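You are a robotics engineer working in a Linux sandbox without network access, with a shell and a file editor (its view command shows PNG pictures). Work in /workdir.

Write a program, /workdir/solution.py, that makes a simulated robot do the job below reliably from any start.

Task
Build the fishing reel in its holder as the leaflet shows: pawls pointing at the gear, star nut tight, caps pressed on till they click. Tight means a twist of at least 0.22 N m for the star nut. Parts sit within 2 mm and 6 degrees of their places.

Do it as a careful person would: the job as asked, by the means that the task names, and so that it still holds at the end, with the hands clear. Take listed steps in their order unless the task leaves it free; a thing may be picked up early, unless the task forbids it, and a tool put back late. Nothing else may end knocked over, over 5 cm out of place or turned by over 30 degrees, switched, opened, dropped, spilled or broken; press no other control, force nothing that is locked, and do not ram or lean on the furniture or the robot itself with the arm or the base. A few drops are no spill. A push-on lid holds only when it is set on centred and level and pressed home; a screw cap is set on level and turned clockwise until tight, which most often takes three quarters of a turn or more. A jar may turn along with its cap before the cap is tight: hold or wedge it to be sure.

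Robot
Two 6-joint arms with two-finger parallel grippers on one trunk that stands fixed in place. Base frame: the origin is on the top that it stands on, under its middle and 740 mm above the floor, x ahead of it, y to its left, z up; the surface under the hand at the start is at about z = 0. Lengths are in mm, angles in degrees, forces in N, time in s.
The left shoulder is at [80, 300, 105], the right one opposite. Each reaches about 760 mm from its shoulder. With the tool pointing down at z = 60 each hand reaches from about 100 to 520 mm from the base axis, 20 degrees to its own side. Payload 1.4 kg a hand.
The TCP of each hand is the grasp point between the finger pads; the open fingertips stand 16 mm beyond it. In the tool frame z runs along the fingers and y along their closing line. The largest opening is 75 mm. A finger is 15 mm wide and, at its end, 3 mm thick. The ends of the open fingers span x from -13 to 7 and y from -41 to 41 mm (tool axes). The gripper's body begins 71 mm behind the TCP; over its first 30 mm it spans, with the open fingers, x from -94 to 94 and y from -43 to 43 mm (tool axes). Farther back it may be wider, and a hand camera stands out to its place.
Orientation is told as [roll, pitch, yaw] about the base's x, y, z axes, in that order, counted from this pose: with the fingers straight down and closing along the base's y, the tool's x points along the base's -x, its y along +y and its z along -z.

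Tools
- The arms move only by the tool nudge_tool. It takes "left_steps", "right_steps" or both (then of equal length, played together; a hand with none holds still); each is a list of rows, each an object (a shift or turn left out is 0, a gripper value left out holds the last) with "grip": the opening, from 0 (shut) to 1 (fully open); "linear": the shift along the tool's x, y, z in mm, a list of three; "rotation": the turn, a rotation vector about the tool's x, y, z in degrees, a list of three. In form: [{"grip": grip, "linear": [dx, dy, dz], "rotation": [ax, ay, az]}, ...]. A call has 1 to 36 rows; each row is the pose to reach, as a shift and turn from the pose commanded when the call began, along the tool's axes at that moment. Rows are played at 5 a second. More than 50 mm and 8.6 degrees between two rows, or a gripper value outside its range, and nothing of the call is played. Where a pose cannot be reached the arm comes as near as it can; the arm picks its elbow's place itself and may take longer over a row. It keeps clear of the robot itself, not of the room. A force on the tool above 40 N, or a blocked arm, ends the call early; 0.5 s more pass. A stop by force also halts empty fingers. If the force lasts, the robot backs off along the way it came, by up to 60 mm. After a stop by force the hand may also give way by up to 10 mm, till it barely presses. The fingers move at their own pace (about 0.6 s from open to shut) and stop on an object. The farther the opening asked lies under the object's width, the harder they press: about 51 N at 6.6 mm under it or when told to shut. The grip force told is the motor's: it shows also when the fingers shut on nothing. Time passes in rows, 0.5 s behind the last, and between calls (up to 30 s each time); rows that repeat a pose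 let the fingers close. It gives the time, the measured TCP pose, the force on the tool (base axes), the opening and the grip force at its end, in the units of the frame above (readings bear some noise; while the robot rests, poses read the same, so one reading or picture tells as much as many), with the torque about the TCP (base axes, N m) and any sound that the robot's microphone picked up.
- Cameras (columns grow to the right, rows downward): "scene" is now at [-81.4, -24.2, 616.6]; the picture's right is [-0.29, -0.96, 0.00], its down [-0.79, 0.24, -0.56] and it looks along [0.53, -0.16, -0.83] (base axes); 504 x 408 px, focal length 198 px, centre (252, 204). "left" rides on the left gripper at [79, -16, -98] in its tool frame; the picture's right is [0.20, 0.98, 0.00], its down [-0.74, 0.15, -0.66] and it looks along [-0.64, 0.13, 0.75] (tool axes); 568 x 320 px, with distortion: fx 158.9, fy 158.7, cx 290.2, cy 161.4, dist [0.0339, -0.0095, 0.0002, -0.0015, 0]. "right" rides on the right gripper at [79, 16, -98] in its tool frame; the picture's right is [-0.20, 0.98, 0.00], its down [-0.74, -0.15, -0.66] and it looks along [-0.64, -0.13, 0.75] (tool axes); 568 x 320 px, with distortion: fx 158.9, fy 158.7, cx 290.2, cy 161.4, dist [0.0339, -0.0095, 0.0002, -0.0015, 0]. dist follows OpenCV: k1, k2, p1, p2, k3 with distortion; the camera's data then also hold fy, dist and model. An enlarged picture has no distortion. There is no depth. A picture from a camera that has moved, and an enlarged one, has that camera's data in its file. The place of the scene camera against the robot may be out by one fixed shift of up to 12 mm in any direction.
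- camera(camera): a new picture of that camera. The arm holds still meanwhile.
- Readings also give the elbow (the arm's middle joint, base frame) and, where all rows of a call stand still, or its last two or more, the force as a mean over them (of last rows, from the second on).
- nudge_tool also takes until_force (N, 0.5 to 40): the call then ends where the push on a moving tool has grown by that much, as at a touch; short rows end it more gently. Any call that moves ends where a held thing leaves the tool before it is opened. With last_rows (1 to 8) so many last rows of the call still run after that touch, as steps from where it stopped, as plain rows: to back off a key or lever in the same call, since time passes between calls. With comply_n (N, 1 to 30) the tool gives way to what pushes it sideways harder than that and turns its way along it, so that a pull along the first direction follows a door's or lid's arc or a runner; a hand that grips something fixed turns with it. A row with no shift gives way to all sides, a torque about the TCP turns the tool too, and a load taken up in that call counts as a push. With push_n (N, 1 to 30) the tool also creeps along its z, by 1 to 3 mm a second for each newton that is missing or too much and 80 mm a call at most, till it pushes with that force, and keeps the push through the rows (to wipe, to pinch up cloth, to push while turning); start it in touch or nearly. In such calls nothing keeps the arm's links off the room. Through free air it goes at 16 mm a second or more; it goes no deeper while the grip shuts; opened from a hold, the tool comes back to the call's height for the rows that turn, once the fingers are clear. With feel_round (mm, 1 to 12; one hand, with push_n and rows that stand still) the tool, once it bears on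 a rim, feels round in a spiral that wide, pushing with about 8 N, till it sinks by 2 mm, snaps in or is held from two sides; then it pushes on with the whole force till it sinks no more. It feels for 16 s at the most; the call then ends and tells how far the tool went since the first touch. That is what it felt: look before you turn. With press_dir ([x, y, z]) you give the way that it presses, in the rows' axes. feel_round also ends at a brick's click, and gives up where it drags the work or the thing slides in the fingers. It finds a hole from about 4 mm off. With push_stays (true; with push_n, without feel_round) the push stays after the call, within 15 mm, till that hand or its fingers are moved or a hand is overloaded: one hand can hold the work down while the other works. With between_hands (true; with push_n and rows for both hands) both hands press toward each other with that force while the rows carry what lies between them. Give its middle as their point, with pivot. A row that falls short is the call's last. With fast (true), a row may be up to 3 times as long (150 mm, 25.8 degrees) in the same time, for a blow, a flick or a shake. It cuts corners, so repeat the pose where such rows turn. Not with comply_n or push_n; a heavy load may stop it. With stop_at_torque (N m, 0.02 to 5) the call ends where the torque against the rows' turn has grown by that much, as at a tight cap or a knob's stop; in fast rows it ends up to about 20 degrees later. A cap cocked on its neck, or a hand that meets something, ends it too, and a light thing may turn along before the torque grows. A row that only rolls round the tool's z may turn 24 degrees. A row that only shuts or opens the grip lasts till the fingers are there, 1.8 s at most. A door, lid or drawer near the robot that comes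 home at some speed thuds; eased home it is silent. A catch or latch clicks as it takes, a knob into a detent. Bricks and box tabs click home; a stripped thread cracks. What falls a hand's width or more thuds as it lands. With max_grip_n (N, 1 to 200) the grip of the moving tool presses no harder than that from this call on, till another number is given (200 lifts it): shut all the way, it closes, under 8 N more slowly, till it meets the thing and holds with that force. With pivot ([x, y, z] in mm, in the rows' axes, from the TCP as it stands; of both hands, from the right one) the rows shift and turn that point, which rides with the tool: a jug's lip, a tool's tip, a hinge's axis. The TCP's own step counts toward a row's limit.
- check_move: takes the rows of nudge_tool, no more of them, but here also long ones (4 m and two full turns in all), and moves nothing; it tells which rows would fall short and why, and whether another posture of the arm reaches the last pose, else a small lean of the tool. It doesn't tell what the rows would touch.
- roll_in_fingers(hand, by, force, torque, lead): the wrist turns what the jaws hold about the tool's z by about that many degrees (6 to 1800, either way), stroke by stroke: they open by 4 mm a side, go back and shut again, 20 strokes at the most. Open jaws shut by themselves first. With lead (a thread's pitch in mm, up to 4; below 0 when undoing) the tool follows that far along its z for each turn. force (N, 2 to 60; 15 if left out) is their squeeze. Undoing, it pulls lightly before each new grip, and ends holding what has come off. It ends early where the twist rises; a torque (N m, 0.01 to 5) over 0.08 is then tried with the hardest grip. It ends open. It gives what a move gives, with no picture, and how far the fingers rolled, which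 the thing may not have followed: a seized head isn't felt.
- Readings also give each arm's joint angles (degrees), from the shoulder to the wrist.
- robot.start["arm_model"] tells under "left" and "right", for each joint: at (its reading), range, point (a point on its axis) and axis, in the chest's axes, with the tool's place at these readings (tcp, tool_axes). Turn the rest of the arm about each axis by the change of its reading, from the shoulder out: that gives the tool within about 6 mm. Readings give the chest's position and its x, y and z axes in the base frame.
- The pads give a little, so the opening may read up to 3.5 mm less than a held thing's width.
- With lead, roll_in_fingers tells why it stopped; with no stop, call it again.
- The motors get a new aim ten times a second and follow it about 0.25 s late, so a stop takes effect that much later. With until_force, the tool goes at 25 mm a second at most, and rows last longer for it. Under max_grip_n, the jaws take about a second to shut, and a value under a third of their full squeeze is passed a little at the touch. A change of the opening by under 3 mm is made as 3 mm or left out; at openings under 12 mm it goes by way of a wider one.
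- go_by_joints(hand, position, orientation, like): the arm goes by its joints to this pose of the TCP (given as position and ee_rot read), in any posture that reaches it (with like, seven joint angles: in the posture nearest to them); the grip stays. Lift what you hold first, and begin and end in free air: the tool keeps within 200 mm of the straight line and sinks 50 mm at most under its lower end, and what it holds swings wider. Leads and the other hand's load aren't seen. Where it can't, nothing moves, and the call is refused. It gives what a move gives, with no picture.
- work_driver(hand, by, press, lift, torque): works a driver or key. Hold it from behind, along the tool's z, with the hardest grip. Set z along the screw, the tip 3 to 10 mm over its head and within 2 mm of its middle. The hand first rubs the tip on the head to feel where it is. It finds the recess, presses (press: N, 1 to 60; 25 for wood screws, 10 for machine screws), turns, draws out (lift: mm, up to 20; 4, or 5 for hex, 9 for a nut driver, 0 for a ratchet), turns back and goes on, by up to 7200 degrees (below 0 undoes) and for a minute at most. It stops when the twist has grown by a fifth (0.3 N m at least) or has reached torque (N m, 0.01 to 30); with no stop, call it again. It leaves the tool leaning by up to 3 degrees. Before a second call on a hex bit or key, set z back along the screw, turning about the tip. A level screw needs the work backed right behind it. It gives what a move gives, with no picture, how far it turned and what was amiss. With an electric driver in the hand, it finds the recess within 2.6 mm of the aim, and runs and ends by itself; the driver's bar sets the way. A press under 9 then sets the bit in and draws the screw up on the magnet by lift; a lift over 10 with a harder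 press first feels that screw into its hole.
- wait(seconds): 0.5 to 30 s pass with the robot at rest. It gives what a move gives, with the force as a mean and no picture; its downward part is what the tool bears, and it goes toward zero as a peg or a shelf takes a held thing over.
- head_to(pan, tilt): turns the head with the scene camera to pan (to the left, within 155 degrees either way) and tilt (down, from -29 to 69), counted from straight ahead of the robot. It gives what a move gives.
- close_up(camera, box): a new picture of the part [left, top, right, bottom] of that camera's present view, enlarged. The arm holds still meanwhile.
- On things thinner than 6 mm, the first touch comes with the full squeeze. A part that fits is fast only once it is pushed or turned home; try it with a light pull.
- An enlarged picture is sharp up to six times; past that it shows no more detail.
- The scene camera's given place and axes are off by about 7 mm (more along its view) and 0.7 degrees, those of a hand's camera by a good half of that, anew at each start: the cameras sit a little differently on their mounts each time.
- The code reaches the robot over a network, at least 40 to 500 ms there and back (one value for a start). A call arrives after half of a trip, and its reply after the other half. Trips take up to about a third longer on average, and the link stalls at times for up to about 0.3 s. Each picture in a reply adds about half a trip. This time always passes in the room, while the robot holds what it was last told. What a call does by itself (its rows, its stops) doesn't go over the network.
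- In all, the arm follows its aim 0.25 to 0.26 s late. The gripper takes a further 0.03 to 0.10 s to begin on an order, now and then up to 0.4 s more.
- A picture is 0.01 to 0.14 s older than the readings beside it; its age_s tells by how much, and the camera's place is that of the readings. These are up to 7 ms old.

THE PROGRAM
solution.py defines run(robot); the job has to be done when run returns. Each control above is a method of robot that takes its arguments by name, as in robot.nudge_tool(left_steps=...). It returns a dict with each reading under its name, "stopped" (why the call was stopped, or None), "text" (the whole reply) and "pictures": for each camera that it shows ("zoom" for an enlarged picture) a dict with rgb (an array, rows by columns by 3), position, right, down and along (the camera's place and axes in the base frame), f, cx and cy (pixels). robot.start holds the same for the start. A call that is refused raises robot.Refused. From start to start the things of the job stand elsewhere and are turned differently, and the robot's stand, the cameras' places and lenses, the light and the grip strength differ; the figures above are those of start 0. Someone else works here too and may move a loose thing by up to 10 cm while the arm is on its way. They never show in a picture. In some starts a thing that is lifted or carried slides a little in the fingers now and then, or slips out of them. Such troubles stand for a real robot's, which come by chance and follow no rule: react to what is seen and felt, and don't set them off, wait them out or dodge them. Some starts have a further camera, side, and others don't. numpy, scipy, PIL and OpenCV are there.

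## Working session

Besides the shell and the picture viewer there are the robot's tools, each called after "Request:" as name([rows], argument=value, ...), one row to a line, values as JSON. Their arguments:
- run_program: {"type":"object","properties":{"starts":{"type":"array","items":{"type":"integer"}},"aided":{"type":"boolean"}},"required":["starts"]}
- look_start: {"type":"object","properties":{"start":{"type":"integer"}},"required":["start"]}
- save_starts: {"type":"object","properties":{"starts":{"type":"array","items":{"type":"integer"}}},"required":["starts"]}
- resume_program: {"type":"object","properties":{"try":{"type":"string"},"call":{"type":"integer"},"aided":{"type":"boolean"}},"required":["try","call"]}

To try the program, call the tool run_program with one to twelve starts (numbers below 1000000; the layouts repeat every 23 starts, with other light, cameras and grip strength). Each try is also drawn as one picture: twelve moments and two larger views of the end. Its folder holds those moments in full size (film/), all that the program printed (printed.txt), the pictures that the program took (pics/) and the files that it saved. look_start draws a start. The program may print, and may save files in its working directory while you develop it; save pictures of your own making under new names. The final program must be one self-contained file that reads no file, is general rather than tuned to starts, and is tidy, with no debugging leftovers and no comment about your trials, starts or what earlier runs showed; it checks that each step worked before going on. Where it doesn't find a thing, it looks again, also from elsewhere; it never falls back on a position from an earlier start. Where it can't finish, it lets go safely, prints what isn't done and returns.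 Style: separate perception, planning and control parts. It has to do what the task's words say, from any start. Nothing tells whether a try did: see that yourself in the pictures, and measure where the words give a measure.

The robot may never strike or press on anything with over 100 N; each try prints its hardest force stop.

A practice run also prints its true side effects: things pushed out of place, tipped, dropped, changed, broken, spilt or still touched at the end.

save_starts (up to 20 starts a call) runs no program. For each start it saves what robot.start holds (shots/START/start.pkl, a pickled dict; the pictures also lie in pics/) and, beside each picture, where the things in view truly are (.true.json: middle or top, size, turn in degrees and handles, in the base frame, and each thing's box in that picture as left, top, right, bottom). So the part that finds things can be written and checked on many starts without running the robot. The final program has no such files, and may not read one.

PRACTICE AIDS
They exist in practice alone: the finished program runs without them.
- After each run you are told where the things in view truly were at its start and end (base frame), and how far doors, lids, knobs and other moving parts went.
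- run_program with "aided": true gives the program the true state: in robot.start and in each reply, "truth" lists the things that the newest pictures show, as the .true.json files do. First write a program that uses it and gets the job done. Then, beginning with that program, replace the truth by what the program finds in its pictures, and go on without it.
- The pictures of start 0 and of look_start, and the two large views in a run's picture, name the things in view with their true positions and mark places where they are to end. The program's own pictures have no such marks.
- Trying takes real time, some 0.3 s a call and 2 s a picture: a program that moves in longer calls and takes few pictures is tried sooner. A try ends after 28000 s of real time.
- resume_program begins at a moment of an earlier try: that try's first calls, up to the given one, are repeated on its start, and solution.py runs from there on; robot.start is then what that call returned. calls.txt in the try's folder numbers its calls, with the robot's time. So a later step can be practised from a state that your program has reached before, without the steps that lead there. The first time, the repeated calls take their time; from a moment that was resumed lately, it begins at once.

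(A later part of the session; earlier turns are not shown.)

```bash
cd /workdir && cat src/42_scene.py src/45_hand_eye.py
```

```text
# ======================================================================================================
# Perception: what is known of the table
# ======================================================================================================

LOOSE, HELD, FITTED, STANDING = "loose", "held", "fitted", "standing"
CELL = 10.0
CELLS = np.dstack(np.meshgrid(np.arange(-400, 1150, CELL), np.arange(-1150, 1150, CELL), [0.0]))
CLUTTER_HEIGHT = 115.0
SURE = 0.4


class Thing:
    """A thing with its pose, how far off that may be, whether it may have been turned, and how well each kind suits it."""

    def __init__(self, kind, pose, merits=None, unsure=5.0):
        self.kind, self.pose, self.merits, self.unsure = kind, pose, merits or {kind: 1.0}, unsure
        self.turned = True
        self.state = STANDING if kind in (LEAFLET, HOLDER, REST) else LOOSE

    @property
    def merit(self):
        return self.merits[self.kind]

    @property
    def placed(self):
        return self.kind.shape, self.pose

    @property
    def middle(self):
        return self.pose.p + self.pose.axis * min(self.kind.shape.height / 2, 20.0)


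class Scene:
    """The things on the table, the cells where bare table was seen, and those that show something unknown."""

    def __init__(self):
        self.things = []
        self.bare = np.zeros(CELLS.shape[:2], bool)
        self.foreign = np.zeros(CELLS.shape[:2], bool)
        self.searched = np.zeros(CELLS.shape[:2], bool)
        self.on_table = np.zeros(CELLS.shape[:2], bool)
        self.clutter = np.zeros((0, 3))

    def all_of(self, kind, state=None):
        found = [thing for thing in self.things if thing.kind is kind and state in (None, thing.state)]
        return sorted(found, key=lambda thing: -thing.merit)

    def one(self, kind, state=None):
        return next(iter(self.all_of(kind, state)), None)

    def loose(self, kind):
        return [thing for thing in self.all_of(kind) if thing.state in (LOOSE, STANDING)]

    def might_be(self, kind):
        """The small loose things that may have been taken for something else than a kind, the likeliest first."""
        found = [thing for thing in self.things if thing.state == LOOSE and thing.kind in SMALL_KINDS
                 and thing.merits.get(kind, 0.0) > (0.5 * thing.merit if thing.merit > 0.5 else 0.0)]
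        return sorted(found, key=lambda thing: thing.merit - thing.merits[kind])

    def near(self, point, reach, but=()):
        return [thing for thing in self.things if thing.state != HELD and thing not in but
                and norm(flat(thing.pose.p - point)) < reach + thing.kind.shape.radius]

    def take_in(self, sighting, unsure, trusted):
        """Notes a sighting. A trusted one replaces what was thought to be there; else the better one stays."""
        kind, place = sighting.kind, sighting.pose.p
        thing = Thing(kind, Pose(flat(place), rot_z(sighting.pose.yaw)),
                      {other: merit for other, (merit, _) in sighting.guesses.items()}, unsure)
        rivals = [other for other in self.things if other.state in (LOOSE, STANDING) and (
            other.kind is kind and kind in (LEAFLET, *LARGE_KINDS) or other.kind not in (LEAFLET, HOLDER)
            and norm(flat(other.pose.p - place)) < 0.7 * (other.kind.shape.radius + kind.shape.radius) + unsure
            and (other.kind in LARGE_KINDS) == (kind in LARGE_KINDS))]
        if trusted:
            thing.merits[kind] = max([thing.merit] + [other.merit for other in rivals if other.kind is kind])
        found = [thing]
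        if kind is REST_WITH_WASHER:
            found = [Thing(part, thing.pose.raised(z), {part: thing.merit}, unsure) for part, z in ((REST, 0), (WASHER, REST_TOP))]
        if trusted or all(other.merit < thing.merit for other in rivals):
            self.things = [other for other in self.things if other not in rivals] + found
        return found[-1]

    def drop_absent(self, finder, but=()):
        """Forgets loose things whose place a view shows as bare table."""
        for thing in [thing for thing in self.things if thing.state == LOOSE and thing not in but]:
            ring = thing.pose.raised(min(thing.kind.shape.height, 16.0))(0.7 * thing.kind.shape.radius * round_directions(12))
            points = np.concatenate([ring, thing.pose(thing.kind.shape.corners[::7])])
            if np.mean(finder.from_above(points) == TABLE) > 0.95:
                self.things.remove(thing)

    def survey(self, view):
        """Takes in a view of the scene camera."""
        finder = Finder(set_on_feet(view))
        finder.explain(FEET, Pose(), 4)
        self.drop_absent(finder)
        for kind in (LEAFLET, *LARGE_KINDS):
            known = self.one(kind)
            if not known or known.state == LOOSE or known.state == STANDING and known.merit < 0.6:
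                sighting = finder.leaflet() if kind is LEAFLET else finder.large(kind, (300, 0), 750)
                if sighting and sighting.merit > 0.25:
                    self.take_in(sighting, 4.0, False)
            if self.one(kind):
                finder.explain(*self.one(kind).placed, 6)
        for thing in self.things:
            if thing.state == FITTED or thing.kind is REST and not self.loose(WASHER):
                finder.explain(*thing.placed, 6)
        for sighting in finder.small(SMALL_KINDS, within_reach):
            self.take_in(sighting, 4.0, False)
        colours = finder.from_above(CELLS)
        self.bare |= colours == TABLE
        self.searched |= ndimage.binary_erosion(colours == TABLE, np.ones((3, 3)))
        self.foreign |= (colours != UNSEEN) & (finder.view.sample(finder.explained, finder.view.project(CELLS)) == 0)
        self.map_clutter()

    def least_searched(self):
        """The place with the most table around it where a part may have been missed, or None."""
        open_cells = self.on_table & ~self.searched & within_reach(CELLS)
        for shape, pose in [(FEET, Pose())] + [thing.placed for thing in self.things if thing.state != HELD]:
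            open_cells &= (shape.distances(pose.inverse()(CELLS.reshape(-1, 3))) > 25).reshape(open_cells.shape)
        weights = np.where(self.unknown, 0.05, 1.0) * open_cells
        density = cv2.GaussianBlur(weights, (0, 0), 60 / CELL) * open_cells
        return CELLS.reshape(-1, 3)[density.argmax()] if density.max() > 0.002 else None

    def map_clutter(self):
        """Unknown things count as boxes that stand on the cells where no table was seen, also where they may hide its rim."""
        labels, _ = ndimage.label(ndimage.binary_opening(self.bare, iterations=2))
        table = np.zeros(self.bare.shape, np.uint8)
        main = labels == 1 + np.argmax(np.bincount(labels.ravel(), minlength=2)[1:])
        if main.any():
            cv2.fillConvexPoly(table, cv2.convexHull(np.argwhere(main)[:, ::-1].astype(np.int32)), 1)
        self.on_table = ndimage.binary_erosion(table, iterations=2)
        beyond = ndimage.binary_dilation(table, iterations=25) & (CELLS[..., 0] > 160)
        unknown = self.foreign & ~self.bare & (self.on_table | beyond) & within_reach(CELLS)
        for shape, pose in [(FEET, Pose())] + [thing.placed for thing in self.things if thing.state != HELD]:
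            unknown &= (shape.distances(pose.inverse()(CELLS.reshape(-1, 3))) > 25).reshape(unknown.shape)
        self.unknown = unknown = ndimage.binary_opening(unknown, np.ones((4, 4)))
        self.things = [thing for thing in self.things if thing.merit > 0.5 or thing.state != LOOSE or thing.kind in LARGE_KINDS
                       or ndimage.binary_erosion(~unknown & self.on_table, iterations=1)[cell_of(thing.pose.p)]]
        rim = CELLS[ndimage.binary_dilation(unknown, iterations=2) & ~ndimage.binary_dilation(unknown)]
        self.clutter = np.concatenate([CELLS[ndimage.binary_dilation(unknown)] + CLUTTER_HEIGHT * UP]
                                      + [rim + z * UP for z in np.linspace(5, CLUTTER_HEIGHT, 8)])


def cell_of(points):
    index = np.round((np.asarray(points)[..., :2] - CELLS[0, 0, :2]) / CELL).astype(int)
    index = np.clip(index, 0, np.array(CELLS.shape[1::-1]) - 1)
    return index[..., 1], index[..., 0]


def within_reach(point):
    x, y = point[..., 0], point[..., 1]
    return (np.hypot(x - 60, np.abs(y) - 300) < 880) & (x > 0.6 * np.abs(y) - 400)

# ======================================================================================================
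# Perception: where a hand truly is, and what its camera sees
# ======================================================================================================

JOINT_ERRORS = np.array([0.35, 0.35, 0.4, 2.8, 1.8, 1.6])
ERROR_DRIFT = np.array([0.04, 0.06, 0.06, 0.3, 0.2, 0.2, 0.8, 0.8, 1.0])
STRAY = np.array([0.4, 0.4, 0.4, 0.7, 0.5, 0.5, 5.0, 5.0, 5.0])
GOOD_FIT = 0.4


class Posture:
    """An arm's joint readings, and a running estimate of how far the true joints and the true tool are off them.

    The tool's position is read rightly where the arm starts; its orientation isn't.
    """

    def __init__(self, side, start):
        self.linkage = Linkage(side)
        self.read = self.gap = None
        self.shunned = []
        self.note(start)
        effect = np.vstack([np.eye(6), -self.linkage.twist(self.read, self.linkage.tool(self.read).p)[:3]]) * JOINT_ERRORS
        self.errors, self.covariance = np.zeros(9), effect @ effect.T + np.diag((1.5 * ERROR_DRIFT) ** 2)

    def note(self, reply):
        side = self.linkage.side
        roll, pitch, yaw = reply[side + "_ee_rot"]
        read = self.linkage.solve(Pose(reply[side + "_position"], rot_z(yaw) @ rot_y(pitch) @ rot_x(roll) @ TOOL_DOWN))[0]
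        if self.read is not None:
            change = np.abs(read - self.read).max()
            self.covariance = self.covariance + np.diag(ERROR_DRIFT ** 2) * min(change / 60 + 0.02 * (change > 0.1), 1.0)
        self.read, self.gap = read, float(reply[side + "_finger_gap"])

    @property
    def tool(self):
        return self.tool_at(self.read)

    def tool_at(self, read):
        return self.linkage.tool(read + self.errors[:6]).shifted(self.errors[6:])

    def nearest_joints(self, tool):
        """The readings that bring the tool nearest to a pose, and how much room they have to the arm's limits."""
        joints, short = self.linkage.solve(tool.shifted(-self.errors[6:]))
        joints = joints - self.errors[:6]
        room = min((joints - LOWEST_JOINTS).min(), (HIGHEST_JOINTS - joints).min(), joints[2] - FOREARM_BEND, min(-2 * short, 1.5 - short))
        return np.clip(joints, LOWEST_JOINTS + 1, HIGHEST_JOINTS - 1), room

    def shun(self, *readings):
        """Notes joint readings that the arm didn't get to or past."""
        self.shunned += [self.linkage.tool(read) for read in readings]

    def effect_at(self, point):
        return np.hstack([self.linkage.twist(self.read + self.errors[:6], point), np.eye(6)[:, :3]])

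    def unsure_at(self, point):
        effect = self.effect_at(point)[:2]
        return math.sqrt(np.linalg.eigvalsh(effect @ self.covariance @ effect.T)[-1])

    def felt(self, point, height):
        """Takes in that a point of the hand touches something at a known height."""
        effect = self.effect_at(point)[2]
        gain = self.covariance @ effect / (effect @ self.covariance @ effect + 0.3 ** 2)
        self.errors = self.errors + gain * (height - point[2])
        self.covariance = self.covariance - np.outer(gain, effect @ self.covariance)

    def blockers(self):
        """The arm, for views of other cameras."""
        return [(Shape(self.linkage.links(self.read + self.errors[:6])), Pose()), (hand_shape(round(self.gap)), self.tool),
                (camera_shape(self.linkage.sign), self.tool)]


class HandEye:
    """A hand's camera. Its views are told in the tool's frame."""

    def __init__(self, robot, posture):
        self.posture = posture
        self.camera = Camera(robot, posture.linkage.side)
        self.mount = posture.tool.inverse() @ self.camera.told

    def view(self, points, zoom):
        """A view of some points of the base frame, or None if they are out of sight."""
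        pictures = self.camera.take(self.posture.tool @ self.mount, points, zoom)
        if not pictures:
            return None
        return View.stitched(pictures, self.mount, [(hand_shape(round(self.posture.gap, 1)), Pose())])

    def calibrate(self):
        """Finds the camera's true place on the hand from the fingertips in its picture; tells if it could."""
        hand = hand_shape(round(self.posture.gap, 1))
        view = self.view(self.posture.tool([(x, y, z) for x, z in ((0, 25), (0, -25)) for y in (-55, 55)]), 3.0)
        view.blockers = []
        doubt = Doubt(spread(8, 0.4), about=self.mount.p)
        poses = [Pose(depth * self.mount.axis) for depth in range(-20, 21, 4)]
        coarse = view.shrunk(0.5)
        fits = [refine([coarse], hand, pose, Pose(), doubt)
                for pose in slide_search(coarse, hand, poses, 15, keep=5, in_plane=False)]
        if not fits:
            return False
        fit = refine([view], hand, max(fits, key=lambda fit: fit.score).pose, Pose(), doubt, widths=(2, 1.2, 1), spacing=3)
        if fit.score > 0.4:
            self.mount = fit.pose.inverse() @ self.mount
        return fit.score > 0.4

    def follow(self, view, thing, others=(), least=0.3, play=None, yaw_play=3.0, finest=8.0, astray=False, shape=None):
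        """Finds a known thing in a view, by its own shape or another, and returns its pose in the tool's frame or None.

        This corrects both the thing's place and the idea of where the hand is, which may have gone astray.
        """
        shape, posture = shape or thing.kind.shape, self.posture
        covariance = posture.covariance + astray * np.diag(STRAY ** 2)
        world = view.moved(posture.tool)
        middle, general, in_depth = sight_errors(world, shape, thing.pose, others)
        about, effect = thing.pose.inverse()(middle), posture.effect_at(middle)
        play = max(thing.unsure, 1.0) if play is None else play
        own = spread((play, play, 0.01), (0.01, 0.01, 40.0 if shape.marks and thing.turned else yaw_play))
        total = effect @ covariance @ effect.T + own + general
        reach = np.clip(2 + 3 * math.sqrt(np.linalg.eigvalsh(total[:3, :3])[-1]), 4, 30 if astray else 45)
        total += in_depth
        turns = np.arange(-2 * yaw_play, 2 * yaw_play + 1, 6.0) if thing.kind.period and yaw_play > 5 else [0.0]
        ray, depths = unit(middle - world.pose.p), np.arange(-15, 16, 5.0) if astray else [0.0]
        poses = [thing.pose.turned(rot_z(turn)).shifted(depth * ray) for turn in turns for depth in depths]
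        fit = locate(world, shape, poses, reach, Doubt(total, about), others, thing.pose, finest, thing.turned, not astray)
        off = np.concatenate([fit.pose(about) - middle, rotation_vector(fit.pose.R @ thing.pose.R.T)])
        pull = np.linalg.solve(total, off)
        if fit.score < least or fit.count < 15 or off @ pull > 80 * fit.score ** 2:
            return None
        if reach > 10 and thing.kind not in LARGE_KINDS and painted_share(world, thing.kind, fit.pose) < 0.5:
            return None
        seen_at = posture.tool.inverse() @ fit.pose
        gain = covariance @ effect.T @ np.linalg.inv(total)
        posture.errors = posture.errors - gain @ off
        posture.covariance = covariance - gain @ (total - np.linalg.inv(fit.information)) @ gain.T
        moved = own @ pull
        thing.pose = thing.pose.turned(rot_z(moved[5]), middle).shifted(flat(moved))
        thing.unsure = min(thing.unsure, max(2.0, posture.unsure_at(thing.middle)))
        thing.turned &= shape is not thing.kind.shape
        return seen_at

    def insist(self, view, thing, others, least=0.3, **options):
        """Follows a thing; before a poor fit is taken, a good one is looked for farther off."""
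        for bar, astray in ((GOOD_FIT, False), (GOOD_FIT, True), (least, False)):
            if seen_at := self.follow(view, thing, others, bar, astray=astray, **options):
                return seen_at
        return None

    def look_round(self, scene, point, reach):
        """Brings the scene up to date around a point: finds the known things again, and notes new ones."""
        zoom = float(np.clip(norm(self.posture.tool(self.mount.p) - point) / reach, 2.5, 4.5))
        view = self.view([point + share * reach * way for way in round_directions(12) for share in (0.1, 0.6, 1)], zoom)
        if view is None:
            return []
        self.clear_cells(scene, view, point, reach)
        world = view.moved(self.posture.tool)
        seen = [thing for thing in scene.near(point, reach) if thing.kind is not LEAFLET and thing.state != FITTED
                and len(world.outline(*thing.placed)[0]) > 6]
        poses = {}
        for thing in sorted(seen, key=lambda thing: (thing.kind not in LARGE_KINDS, -thing.merit)):
            others = [other.placed for other in scene.near(thing.pose.p, 120, [thing]) if other.unsure < 3]
            if thing.kind in (HOLDER, PLATE) and norm(flat(thing.pose.p - point)) < 40 and not scene.one(PLATE, FITTED):
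                thing.pose = right_way_round(world, thing.kind, thing.pose, others)
            if thing.kind in LARGE_KINDS or thing.merit > 0.45:
                poses[thing] = self.follow(view, thing, others, 0.35 if thing.kind in LARGE_KINDS else 0.5, finest=4.0)
        confirmed = [thing for thing in poses if poses[thing]]
        finder = Finder(view.moved(self.posture.tool))
        finder.explain(FEET, Pose(), 8)
        for thing in scene.near(point, reach + 200):
            if thing.kind is REST and any(washer not in confirmed for washer in scene.loose(WASHER)):
                continue
            if thing in confirmed:
                finder.explain(thing.kind.shape, self.posture.tool @ poses[thing], 2)
            elif thing.state != LOOSE or thing.kind in LARGE_KINDS and thing not in seen:
                finder.explain(*thing.placed, 8)
        scene.drop_absent(finder, confirmed)
        for kind in LARGE_KINDS:
            if scene.one(kind) in [None] + [thing for thing in seen if thing not in confirmed and thing.state == LOOSE]:
                sighting = finder.large(kind, point, reach)
                if sighting and sighting.merit > 0.3:
                    confirmed.append(self.take_in(scene, sighting))
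                    finder.explain(kind.shape, sighting.pose)
        for sighting in finder.small(SMALL_KINDS, lambda place: norm(flat(place - point)) < reach + 20):
            confirmed.append(self.take_in(scene, sighting))
        scene.map_clutter()
        return confirmed

    def take_in(self, scene, sighting):
        return scene.take_in(sighting, math.hypot(2.0, self.posture.unsure_at(sighting.pose.p)), True)

    def clear_cells(self, scene, view, point, reach):
        colours = Finder(view.moved(self.posture.tool)).from_above(CELLS)
        near = np.hypot(*(CELLS - point)[..., :2].transpose(2, 0, 1)) < reach + 50
        scene.bare |= ndimage.binary_erosion(colours == TABLE, iterations=2) & near

    def seated(self, kind, place, rise, others):
        """Fits a thing that sits on a pin, at its place or somewhere above it."""
        shape, heights = kind.shape, np.arange(-2, rise + 1, 2.0)
        view = self.view([place.p + z * UP for z in (0, shape.height + rise)], 4.5 if shape.radius < 30 else 2.0)
        if view is None:
            return Fit(place, 0.0, 0.0)
        view = view.moved(self.posture.tool).around(np.concatenate([place.raised(z)(shape.corners) for z in (-2, rise)]), 5, 5.0)
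        doubt = Doubt(spread((0.6, 0.6, 2), (1, 1, 8)))
        turns = {NUT: (0, -15, 15, 30), PAWL: (0, -20, 20)}.get(kind, (0,))
        poses = [place.raised(z).turned(rot_z(turn)) for z in heights for turn in turns]
        fits = [refine([view], shape, pose, pose, doubt, others, (4.0, 2.0, 1.2), 4.0) for pose in poses]
        return max(fits, key=lambda fit: fit.score * math.sqrt(fit.count))

    def held(self, view, kind, expected, shift, turn, others):
        """Fits a thing between the fingers. Its doubt is told along the hand's way, the closing line and its own axis."""
        way = unit(np.cross([0, 1, 0], expected.axis))
        axes = np.array([way, np.cross(expected.axis, way), expected.axis]).T
        about, own = expected.inverse()([0, 0, 10]), spread(shift, turn, axes)
        total = own + sight_errors(view, kind.shape, expected, others)[2]
        fit = locate(view, kind.shape, [expected], 2 + 2 * max(shift), Doubt(total, about), others, expected, 8.0)
        off = np.concatenate([fit.pose(about) - expected(about), rotation_vector(fit.pose.R @ expected.R.T)])
        moved = own @ np.linalg.solve(total, off)
        return Fit(expected.turned(rotation(moved[3:]), expected(about)).shifted(moved[:3]), fit.score, fit.count)
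```

```bash
cd /workdir && cat src/25_parts.py src/40_finding.py
```

```text
# ======================================================================================================
# The things of the job, and the hand
# ======================================================================================================

SPINDLE_TOP = 98.0
PAWL_PIN, PAWL_PIN_TOP = 35.0, 16.7
GUARD_PINS, GUARD_PIN_TOP = -68.2, 19.7
HANDLE_PIN, HANDLE_PIN_TOP = 41.2, 57.0
HOLDER_TOP = 18.0
REST_TOP = 15.0
FINGERTIP = 16.0
LEAFLET_TOP = 57.0


def pin(radius, chamfer, z0, z1, at):
    return Lathe([(radius, z0), (radius, z1 - chamfer), (radius - chamfer, z1)],
                 rings=[(radius - chamfer, z1, 1.5), (radius, z1 - chamfer, 0.4)], at=at, weight=1.8)


def bush(radius, height, bevel, bore, mouth, foot=1.0, printed=()):
    """A plain ring with a bevelled rim and a countersunk bore; foot tells how well its lower edge shows."""
    wall = [(radius, 0), (radius, height - bevel), (radius - bevel, height)]
    hole = [(bore, 0), (bore, height - mouth + bore), (mouth, height)]
    rings = [(radius, 0, foot)] + [(r, z, 1.0) for r, z in wall[1:] + hole[1:]] + [(r, height, 1.5) for r in printed]
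    return Shape([Lathe(wall, hole, rings)])


def guide_block(axes, inner, outer, sides, top_inner):
    def level(start, z):
        return [axes @ [r, w, z] for r, w in ((start, sides[0]), (outer, sides[0]), (outer, sides[1]), (start, sides[1]))]
    return [Block(level(inner, HOLDER_TOP), level(inner, 24), show="sides bottom"),
            Block(level(inner, 24), level(top_inner, 30), show="top sides")]


def holder_shape():
    solids = [Block.box(-80, 80, -85, 95, 0, HOLDER_TOP)]
    solids += [Block.box(80 * s, 100 * s, -7, 17, 0, 4, weight=0.3) for s in (-1, 1)]
    for direction in (35, 145, 215, 325):
        solids += guide_block(rot_z(direction), 61.3, 72, (-8, 8), 65)
    for sign in (-1, 1):
        solids += guide_block(np.diag([sign, 1, 1]), 8.7, 20, (65.5, 76.2), 12)
    return Shape(solids)


def plate_shape():
    dish = Lathe([(60, 0), (60, 15.2)], [(56.65, 5.5), (56.65, 15.2)],
                 [(60, 0, 1), (60, 15.2, 1), (56.65, 15.2, 0.6), (56.65, 5.5, 0.3)])
    spindle = Lathe([(6, 5.5), (6, 72.7), (5, 72.7), (5, 97), (4, SPINDLE_TOP)], weight=1.5,
                    rings=[(9.05, 6.8, 1), (5, 72.7, 0.7), (5, 97, 0.5), (4, SPINDLE_TOP, 1.5)])
    pins = [pin(3.0, 1.0, 5.5, PAWL_PIN_TOP, (s * PAWL_PIN, 0)) for s in (-1, 1)]
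    pins += [pin(3.45, 1.35, 4.6, GUARD_PIN_TOP, (s * 18, GUARD_PINS)) for s in (-1, 1)]
    lug, stem = Block.box(-25.7, 25.7, -76.9, -54, 0, 4.6), Block.box(-7, 7, 58, 81, 0, 12.2)
    return Shape([dish, spindle, lug, stem, Bar(-34, 34, 81, 84.6, 0, 15, 1.6, 0.7)] + pins)


def spool_shape():
    body = Lathe([(54, 0), (54, 3), (46, 3), (46, 20.5), (54, 20.5), (54, 23.65), (17.9, 23.65), (17.9, 36)],
                 [(6.4, 0), (6.4, 27.7), (12.5, 27.7), (12.5, 34.8), (13.7, 36)],
                 [(54, 0, 1), (54, 23.65, 1), (17.9, 23.65, 0.5), (17.6, 36, 1.5), (13.7, 36, 1.5),
                  (12.5, 27.7, 0.7), (6.4, 27.7, 1)])
    pins = [pin(3.95, 1.3, 23.65, HANDLE_PIN_TOP, (s * HANDLE_PIN, 0)) for s in (-1, 1)]
    dots = [Lathe([], at=38.24 * heading(a), rings=[(4.85, 23.65, 0.7)]) for a in (45, 90, 135, 225, 270, 315)]
    return Shape([body] + pins + dots, Shape(pins + dots))


def guard_shape():
    legs = [Lathe([(7, 0), (7, 15.6), (4.45, 20.5), (4.45, 32.4)], rings=[(7, 0, 0.5), (7, 15.6, 1)], at=(s * 18, 0))
            for s in (-1, 1)]
    return Shape([Bar(-22.8, 22.8, -5.9, 5.9, 32.3, 41, 1.65, 1.5)] + legs)


def pawl_shape():
    def teardrop(radius, z):
        start = math.degrees(math.acos(radius / 15.2))
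        return [(15.2, 0, z)] + [radius * heading(a) + z * UP for a in np.linspace(start, 360 - start, 15)]
    return Shape([Block(teardrop(7.3, 0), teardrop(7.3, 9), show="top"), Lines(teardrop(7.5, 0), True, 0.4),
                  Lathe([], rings=[(3.83, 9, 1), (3.27, 8.4, 0.6)])])


def gear_shape():
    teeth = np.array([(16.85 if k % 2 else 19.25) * heading(11.25 * k) for k in range(32)])
    return Shape([Lines(teeth + 8.3 * UP, True), Lines(teeth, True, 0.6),
                  Lathe([(16.85, 0), (16.85, 8.3)], [(6.2, 0), (6.2, 8.3)], weight=0),
                  Lathe([(10, 8.3), (10, 9)], [(6.2, 8.3), (6.5, 9)], [(6.5, 9, 1.5), (6.15, 8.5, 1), (10, 9, 0.2)])])


def nut_shape():
    arm = np.array([(9, -4.4, 0), (20.3, -2.35, 0), (22, 0, 0), (20.3, 2.35, 0), (9, 4.4, 0)])
    hub = Lathe([(10.7, 0), (10.7, 11)], [(5.5, 0), (5.5, 11)], [(5.5, 11, 2), (10.7, 11, 0.4), (10.7, 0, 0.5)])
    return Shape([hub] + [Block.prism((arm @ rot_z(60 * k).T)[:, :2], 1.5, 10.5, show="top bottom") for k in range(6)])


def washer_shape(z=0.0):
    rings = [(17, z + 3, 1), (17, z, 0.5), (6.6, z + 3, 1.5), (6.6, z, 0.7)]
    return Shape([Lathe([(17, z), (17, z + 3)], [(6.6, z), (6.6, z + 3)], rings)])


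def cap_shape(radius):
    return Shape([Lathe([(radius, 0), (radius, 13)], rings=[(radius, 0, 1)], rounded=radius / 2)])


def rest_shape():
    return Shape([Block.box(-30, 30, -25, 25, 0, 5), Block.box(-6.8, 6.8, -25, 25, 5, REST_TOP)])


def finger_solids(gap):
    """Both fingers in the tool's frame: wedges with a flat side toward the camera."""
    levels = [(FINGERTIP, -6.2, 6.4, 2.5), (-12.2, -26.2, 7.2, 7.05), (-25, -38, 7.35, 12.3), (-37, -58, 7.5, 17.2),
              (-50, -94, 7.7, 22.5), (-58, -94, 7.8, 25.5)]
    solids = []
    for sign in (-1, 1):
        rings = [[(x, sign * (gap / 2 + y), z) for x, y in ((far, 0), (near, 0), (near, thick), (far, thick))]
                 for z, far, near, thick in levels]
        solids += [Block(a, b, weight=0) for a, b in zip(rings, rings[1:])]
        solids += [Lines([ring[2] for ring in rings[4::-1]] + [rings[0][1]] + [ring[0] for ring in rings[:3]])]
    return solids


@functools.lru_cache(maxsize=64)
def hand_shape(gap):
    rack, body = (max(least, gap / 2 + 26) for least in (36.0, 43.0))
    return Shape(finger_solids(gap) + [Block.box(-95, 9, -rack, rack, -71, -61, weight=0),
                                       Block.box(-95, 9, -body, body, -104, -71, weight=0)])


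def lens_of(sign):
    return 84, -17 * sign, -103


@functools.lru_cache(maxsize=2)
def camera_shape(sign):
    lens = lens_of(sign)
    return Shape([Capsule((-10, 0, -114), lens, 8), Capsule(lens, lens, 21), Capsule((-44, 0, -110), (-44, 0, -140), 30)])


@functools.lru_cache(maxsize=32)
def hand_points(sign, gap):
    return np.concatenate([hand_shape(gap).cloud[::19], hand_shape(gap).corners[-16:], camera_shape(sign).cloud[::2]])


def feet_shape():
    """The mast's foot and the plates that the arms stand on."""
    solids = [Lathe([(50, 0), (50, 40), (44, 40), (44, 58), (31, 58), (31, 105)], rings=[(50, 0, 1)])]
    for side in (-300, 300):
        solids += [Block.box(25, 95, side - 100, side + 100, 0, 0.5, show="top")]
        solids += [Lathe([], at=(x, side + y), rings=[(3, 0, 1.5)]) for x in (40, 80) for y in (-90, -50, 50, 90)]
    return Shape(solids)


def leaflet_shape():
    board = [[(-210, y - 2, z), (210, y - 2, z), (210, y, z), (-210, y, z)] for y, z in ((-94.5, 0), (LEAFLET_TOP, 265))]
    stand = [[(-210, y0, z), (210, y0, z), (210, y1, z), (-210, y1, z)] for y0, y1, z in ((-94, 96, 0), (2, 4, 170))]
    rim = [board[0][0], board[0][1], board[1][1], board[1][0]]
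    return Shape([Block(*board, weight=0), Block(*stand, weight=0), Lines(np.array(rim) - [0, 0.2, 0], True)])


FEET = feet_shape()
MAST = Shape([Capsule((0, 0, 105), (-160, 0, 560), 20)] + [Capsule((60, y, 30), (60, y, 105), 42) for y in (-300, 300)])
HEAD = Shape([Capsule((-125, -50, 600), (-125, 50, 600), 55)])


class Kind:
    """A kind of thing. It looks the same after a turn by its period (0: it is round)."""

    def __init__(self, name, shape, paint, period=0.0, count=1, weight=0.0):
        self.name, self.shape, self.paint = name, shape, paint
        self.period, self.count, self.weight = period, count, weight

    def yaws(self, step):
        return np.arange(0, self.period, self.period / math.ceil(self.period / step)) if self.period else [0.0]


LEAFLET = Kind("leaflet", leaflet_shape(), "paper", 360)
HOLDER = Kind("holder", holder_shape(), "wood", 360)
PLATE = Kind("back plate", plate_shape(), "black", 360, weight=3.0)
PAWL = Kind("pawl", pawl_shape(), "steel", 360, 2)
GEAR = Kind("gear", gear_shape(), "brass", 22.5)
BEARING = Kind("bearing", bush(12, 8, 0.6, 6.5, 7.5, 0.4, (8.1, 10.33)), "sealed", count=2)
SPOOL = Kind("spool", spool_shape(), "red", 180, weight=1.5)
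REST = Kind("washer rest", rest_shape(), "wood", 180)
WASHER = Kind("cork washer", washer_shape(), "wood")
REST_WITH_WASHER = Kind("cork washer on its rest", Shape(REST.shape.solids + washer_shape(REST_TOP).solids), "wood", 180)
PRESSURE_PLATE = Kind("pressure plate", bush(17.15, 8, 0.5, 6.4, 7.4, 0.4), "steel")
SLEEVE = Kind("sleeve", bush(10, 12, 0.45, 6.4, 7.4), "black")
NUT = Kind("star nut", nut_shape(), "brass", 60)
SPINDLE_CAP = Kind("spindle cap", cap_shape(9.5), "red")
HANDLE = Kind("handle", bush(9, 25, 0.4, 4.35, 5.65), "ivory", count=2)
HANDLE_CAP = Kind("handle cap", cap_shape(8), "blue", count=2)
GUARD = Kind("line guard", guard_shape(), "steel", 180)
LARGE_KINDS = {HOLDER: 85, PLATE: 60, SPOOL: 54}
SMALL_KINDS = (PAWL, GEAR, BEARING, REST_WITH_WASHER, PRESSURE_PLATE, SLEEVE, NUT, SPINDLE_CAP, HANDLE, HANDLE_CAP, GUARD)

# ======================================================================================================
# Perception: finding the things on the table
# ======================================================================================================

TABLE, BLUE, RED, WARM, DARK, PLAIN, UNSEEN = range(7)
TABLE_GREEN = np.array([102.0, 128.0, 96.0], np.float32)
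PAINTS = {name: np.array([0, *weights, 0], np.float32) for name, weights in {
    "blue": (1, 0, 0, 0.3, 0.3), "red": (0, 1, 0.2, 0.3, 0.3), "brass": (0, 0.3, 1, 0.7, 0.7),
    "steel": (0.2, 0, 0.7, 0.9, 1), "sealed": (1, 0, 0.7, 0.9, 1), "black": (0.2, 0, 0.2, 1, 0.8),
    "ivory": (0, 0, 1, 0.3, 0.9), "wood": (0, 0.4, 1, 0.3, 0.3), "paper": (0.2, 0.5, 0.5, 0, 1)}.items()}
ON_TABLE = Doubt(spread((30, 30, 2), (0.3, 0.3, 20)))


def sort_colours(view):
    """Tells for each pixel whether it shows the green table, and if not, roughly which colour it has."""
    smooth = cv2.GaussianBlur(view.rgb.astype(np.float32), (0, 0), 1.0) + 6
    coarse = smooth[::4, ::4]
    ground = view.on_plane(np.dstack(np.meshgrid(*(np.arange(0, n, 4) for n in view.size))), 0)
    green = (coarse[..., 1] > np.maximum(1.06 * coarse[..., 0], 1.03 * coarse[..., 2])) & (coarse[..., 1] > 35)
    green &= view.filled[::4, ::4] & (np.hypot(ground[..., 0] - 250, ground[..., 1]) < 700)
    if green.sum() > 50:
        smooth *= TABLE_GREEN / np.median(coarse[green], 0)
    red, green, blue = cv2.split(smooth)
    usual = np.log(TABLE_GREEN[[0, 2]] / TABLE_GREEN[1])
    hue = np.log(np.dstack([red, blue]) / green[..., None]) / (usual @ usual)
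    along, across = hue @ usual, hue @ np.array([usual[1], -usual[0]])
    washed_out = green > 1.5 * cv2.blur(green, (41, 41))
    table = (along > np.where(washed_out, 0.9, 0.38)) & (along < 2.5) & (np.abs(across) < 0.3 + 0.15 * along)
    tests = [~view.filled, table, (blue > 1.25 * red) & (blue > 1.05 * green),
             (red > 1.25 * green) & (red - green > 2.5 * (green - blue)) & (red > 45),
             smooth.max(2) < 58, (red > 1.3 * blue) & (red > 0.9 * green)]
    return np.select(tests, [UNSEEN, TABLE, BLUE, RED, DARK, WARM], PLAIN).astype(np.uint8)


def painted_share(view, kind, pose):
    """How well the colours fit that a view shows where a thing would be."""
    part = view.around(pose(kind.shape.corners), 50, 2.0)
    colours = sort_colours(part)[silhouette(part, kind.shape, pose) > 0]
    colours = colours[(colours != TABLE) & (colours != UNSEEN)]
    return float(PAINTS[kind.paint][colours].mean()) if len(colours) else 0.0


def silhouette(view, shape, pose, margin=0.0, gap=0.0, mask=None):
    """The pixels that a shape covers, with a margin in pixels and a gap in mm around it."""
    mask = np.zeros(view.filled.shape, np.uint8) if mask is None else mask
    for piece in shape.pieces:
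        points = pose(piece)
        points = points[(points - view.pose.p) @ view.pose.axis > 10]
        if len(points) > 2:
            hull = cv2.convexHull(np.round(np.clip(view.project(points), -20000, 20000)).astype(np.int32))
            cv2.fillConvexPoly(mask, hull, 1)
            border = margin + gap * view.f / max(norm(points.mean(0) - view.pose.p), 80.0)
            if border:
                cv2.polylines(mask, [hull], True, 1, 2 * math.ceil(border))
    return mask


def set_on_feet(view):
    """Corrects the place of a scene camera by the robot's own feet in its picture."""
    coarse, fine = (view.around(FEET.corners, 70, finest) for finest in (0.6, 1.5))
    doubt = Doubt(spread(12, 0.8), about=view.pose.p)
    tries = slide_search(coarse, FEET, [Pose()], 70, slack=1.5)
    fits = [refine([coarse], FEET, pose, Pose(), doubt, widths=(4, 2, 1.2)) for pose in tries]
    if fits:
        fit = refine([fine], FEET, max(fits, key=lambda fit: fit.score).pose, Pose(), doubt, widths=(2, 1.2))
        if fit.score > 0.4 and fit.count > 40:
            return view.seen_from(fit.pose.inverse() @ view.pose)
    return view


def best_turn(view, shape, pose, others):
    """The turn about its own axis that lays a shape's marks on the most edges."""
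    def suits(turn):
        turned = pose @ Pose(R=rot_z(turn))
        _, pixels, normals, weights = view.outline(shape.marks, turned, 4.0, [(shape, turned), *others])
        if len(pixels) < 6:
            return 0.0
        return weights @ match_edges(*view.edge_peaks(pixels, normals, 4), 0 * weights, 1.8)[1] / (weights.sum() + 10)
    return max(np.arange(-90, 90, 2.5), key=lambda turn: suits(turn) + 0.03 * (turn == 0))


def locate(view, shape, poses, reach, doubt, others=(), expected=None, finest=3.0, any_turn=False, in_plane=True):
    """The best fit of a shape near some poses: first on a coarse copy of the view, then on finer ones."""
    corners = np.concatenate([pose(shape.corners) for pose in poses[::1 + len(poses) // 6]])
    scale = min(1.6, 50 / shape.radius) * (2 if reach < 8 or not in_plane and shape.radius > 30 else 1)
    coarse, fine = (view.around(corners, reach + 4, k) for k in (scale, min(finest, 45 * finest / shape.radius)))
    keep = 12 if not in_plane else 3 if len(poses) > 1 or expected is not None else 1
    tries = slide_search(coarse, shape, poses, reach, others, keep, 1.0 if shape.radius < 30 else 2.0, in_plane)
    fits = [refine([coarse], shape, pose, expected or pose, doubt, others, (2.5, 1.5, 1.0), 3.0) for pose in tries]
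    if not fits:
        return Fit(poses[0], 0.0, 0.0)
    best = max(fits, key=lambda fit: fit.score * math.sqrt(fit.count)).pose
    turn = Pose(R=rot_z(best_turn(coarse, shape, best, others) if any_turn and shape.marks else 0))
    best, expected = best @ turn, (expected or best) @ turn
    if fine.f > 3 * coarse.f:
        best = refine([fine.shrunk(math.sqrt(coarse.f / fine.f))], shape, best, expected, doubt, others, (2.5, 1.5), 3.0).pose
    return refine([fine], shape, best, expected, doubt, others, (2.0, 1.4, 1.0), 3.0)


def place_upright(view, kind, point, reach, others=(), yaws=None):
    yaws = kind.yaws(min(20.0, 800 / kind.shape.radius)) if yaws is None else yaws
    return locate(view, kind.shape, [Pose(point, rot_z(yaw)) for yaw in yaws], reach, ON_TABLE, others, any_turn=True)


def right_way_round(view, kind, pose, others):
    """A thing's pose, or another one if the thing suits the view clearly better when it is turned."""
    kept, turned = (place_upright(view, kind, pose.p, 25, others, yaws) for yaws in ([pose.yaw], None))
    better = turned.score > kept.score + 0.04 and abs(wrap(turned.pose.yaw - pose.yaw)) > 8
    return Pose(flat(turned.pose.p), rot_z(turned.pose.yaw)) if better else pose


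class Sighting:
    """Something seen in one view: for each kind that it might be, a pose and how well that suits (0 to 1)."""

    def __init__(self, guesses):
        self.guesses = guesses
        self.kind = max(guesses, key=lambda kind: guesses[kind][0])
        self.merit, self.pose = guesses[self.kind]


class Finder:
    """Explains a view thing by thing, the large ones first."""

    def __init__(self, view):
        self.view, self.colours = view, sort_colours(view)
        self.explained = np.zeros(view.filled.shape, np.uint8)
        self.known = []
        for shape, pose in view.blockers:
            self.colours[silhouette(view, shape, pose, 0.012 * view.f) > 0] = UNSEEN

    def explain(self, shape, pose, gap=2.0):
        silhouette(self.view, shape, pose, 1.5, gap, self.explained)
        self.known.append((shape, pose))

    def from_above(self, grid):
        """The colours that points show."""
        pixels = self.view.project(grid)
        return np.where(self.view.contains(pixels) & ((grid - self.view.pose.p) @ self.view.pose.axis > 1),
                        self.view.sample(self.colours, pixels), UNSEEN)

    def paint_share(self, kind, pose):
        colours = self.colours[(silhouette(self.view, kind.shape, pose) > 0) & (self.explained == 0)]
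        colours = colours[(colours != TABLE) & (colours != UNSEEN)]
        return float(PAINTS[kind.paint][colours].mean()) if len(colours) else 0.0

    def judge(self, kind, fit):
        """How well a fit suits, by its edges, its colours and how much of it is seen."""
        top = fit.pose.raised(min(kind.shape.height, 16.0))(0.6 * kind.shape.radius * round_directions(12))
        seen = np.mean(self.from_above(top) != UNSEEN)
        return Sighting({kind: (fit.score * self.paint_share(kind, fit.pose) * min(1.0, 0.3 + seen), fit.pose)})

    def leaflet(self):
        """Looks for a leaning white board with table in front of it."""
        def rows(across):
            return np.array([(x, -97 + share * (97 + LEAFLET_TOP), 265 * share) for x in across for share in shares(4)[:, 0]])
        face, beside = rows(np.linspace(-195, 195, 7)), rows((-230, 230))
        front = np.array([(x, -112, 0) for x in np.linspace(-195, 195, 7)])
        places = np.array(list(itertools.product(range(100, 1000, 20), range(-700, 700, 20), [0])), float)
        best = (0.0, places[0], 0)
        for yaw in range(-170, 0, 5):
            near = places[np.mean(self.from_above(places[:, None] + front @ rot_z(-yaw)) == TABLE, 1) > 0.25]
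            near = near[PAINTS["paper"][self.from_above(near[:, None] + face[::4] @ rot_z(-yaw))].mean(1) > 0.2]
            on, off = (PAINTS["paper"][self.from_above(near[:, None] + points @ rot_z(-yaw))].mean(1)
                       for points in (face, beside))
            merit = on - 0.3 * off + 0.3 * np.mean(self.from_above(near[:, None] + front @ rot_z(-yaw)) == TABLE, 1)
            if len(near) and merit.max() > best[0]:
                best = (float(merit.max()), near[merit.argmax()], yaw)
        fit = place_upright(self.view, LEAFLET, best[1], 35, yaws=best[2] + np.arange(-6, 7, 2))
        return Sighting({LEAFLET: (fit.score * min(best[0], 1.0), fit.pose)})

    def large(self, kind, middle, reach):
        """Looks for a large thing by its colour and then by its outline."""
        radius = LARGE_KINDS[kind]
        steps = np.arange(-reach - 2 * radius, reach + 2 * radius, 4.0)
        grid = np.dstack(np.meshgrid(middle[0] + steps, middle[1] + steps, [min(kind.shape.height, 16.0)]))
        colours = self.from_above(grid)
        paint = np.where(self.view.sample(self.explained, self.view.project(grid)), 0, PAINTS[kind.paint][colours])
        inner, outer = (cv2.GaussianBlur(paint, (0, 0), k * radius / 4) for k in (0.45, 1.1))
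        merit = (inner - 0.6 * outer) * (cv2.GaussianBlur((colours == TABLE).astype(np.float32), (0, 0), radius / 4) > 0.15)
        tops = np.argwhere((merit == ndimage.maximum_filter(merit, int(radius / 4))) & (merit > 0.18))
        tops = sorted(tops, key=lambda top: -merit[top[0], top[1]])[:4]
        fits = [place_upright(self.view, kind, flat(grid[row, column]), 0.6 * radius, self.known) for row, column in tops]
        return max((self.judge(kind, fit) for fit in fits), key=lambda found: found.merit, default=None)

    def blobs(self):
        """Unexplained patches of a small part's size that have table around them: middle and pixels of each."""
        foreign = (self.colours != TABLE) & (self.colours != UNSEEN) & (self.explained == 0)
        foreign = cv2.morphologyEx(foreign.astype(np.uint8), cv2.MORPH_CLOSE, np.ones((3, 3), np.uint8))
        _, labels, boxes, middles = cv2.connectedComponentsWithStats(foreign)
        found = []
        for label in 1 + np.flatnonzero(boxes[1:, 4] > 12):
            left, top, width, height, area = boxes[label]
            point = self.view.on_plane(middles[label], 8)
            scale = self.view.scale(point)
            if not 30 < area / scale ** 2 < 4500 or max(width, height) > 130 * scale or norm(point) > 1100:
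                continue
            circle = middles[label] + (0.6 * max(width, height) + 3 * scale) * round_directions(24)[:, :2]
            around = self.view.sample(self.colours, circle)
            if np.mean(around == TABLE) > 0.3 and np.mean(around == UNSEEN) < 0.2:
                pixels = np.argwhere(labels[top:top + height, left:left + width] == label)[:, ::-1] + [left, top]
                found.append((middles[label], pixels))
        return sorted(found, key=lambda blob: -len(blob[1]))

    def identify(self, pixels, kinds):
        """Tries each kind on a patch."""
        guesses = {}
        for kind in kinds:
            paint = float(PAINTS[kind.paint][self.view.sample(self.colours, pixels)].mean())
            point = self.view.on_plane(pixels.mean(0), 0.75 * kind.shape.height)
            scale = self.view.scale(point)
            span = np.ptp(pixels, axis=0).max() / scale
            if paint < 0.35 or span < 0.7 * kind.shape.radius:
                continue
            others = [(shape, pose) for shape, pose in self.known if norm(pose.p - point) < shape.radius + 2 * shape.height]
            fit = place_upright(self.view, kind, flat(point), 6 + 0.3 * span, others)
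            part = self.view.around(fit.pose(kind.shape.corners), 2)
            inside = pixels + part.centre - self.view.centre
            covered = part.contains(inside) & (part.sample(silhouette(part, kind.shape, fit.pose, 1.5), inside) > 0)
            if covered.any() and fit.count > 8:
                paint = float(PAINTS[kind.paint][self.view.sample(self.colours, pixels[covered])].mean())
                guesses[kind] = (fit.score * paint * covered.mean() ** 0.5, fit.pose)
        return Sighting(guesses) if guesses else None

    def small(self, kinds, wanted=lambda point: True):
        """All small things at places that are wanted."""
        found, tried = [], set()
        for _ in range(2):
            for middle, pixels in self.blobs():
                pixels = pixels[self.view.sample(self.explained, pixels) == 0]
                mark = (len(pixels), *np.round(middle))
                if mark not in tried and len(pixels) > 12 and wanted(self.view.on_plane(middle, 8)):
                    tried.add(mark)
                    sighting = self.identify(pixels, kinds)
                    if sighting and sighting.merit > 0.3:
                        found.append(sighting)
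                        self.explain(sighting.kind.shape, sighting.pose)
        return found
```

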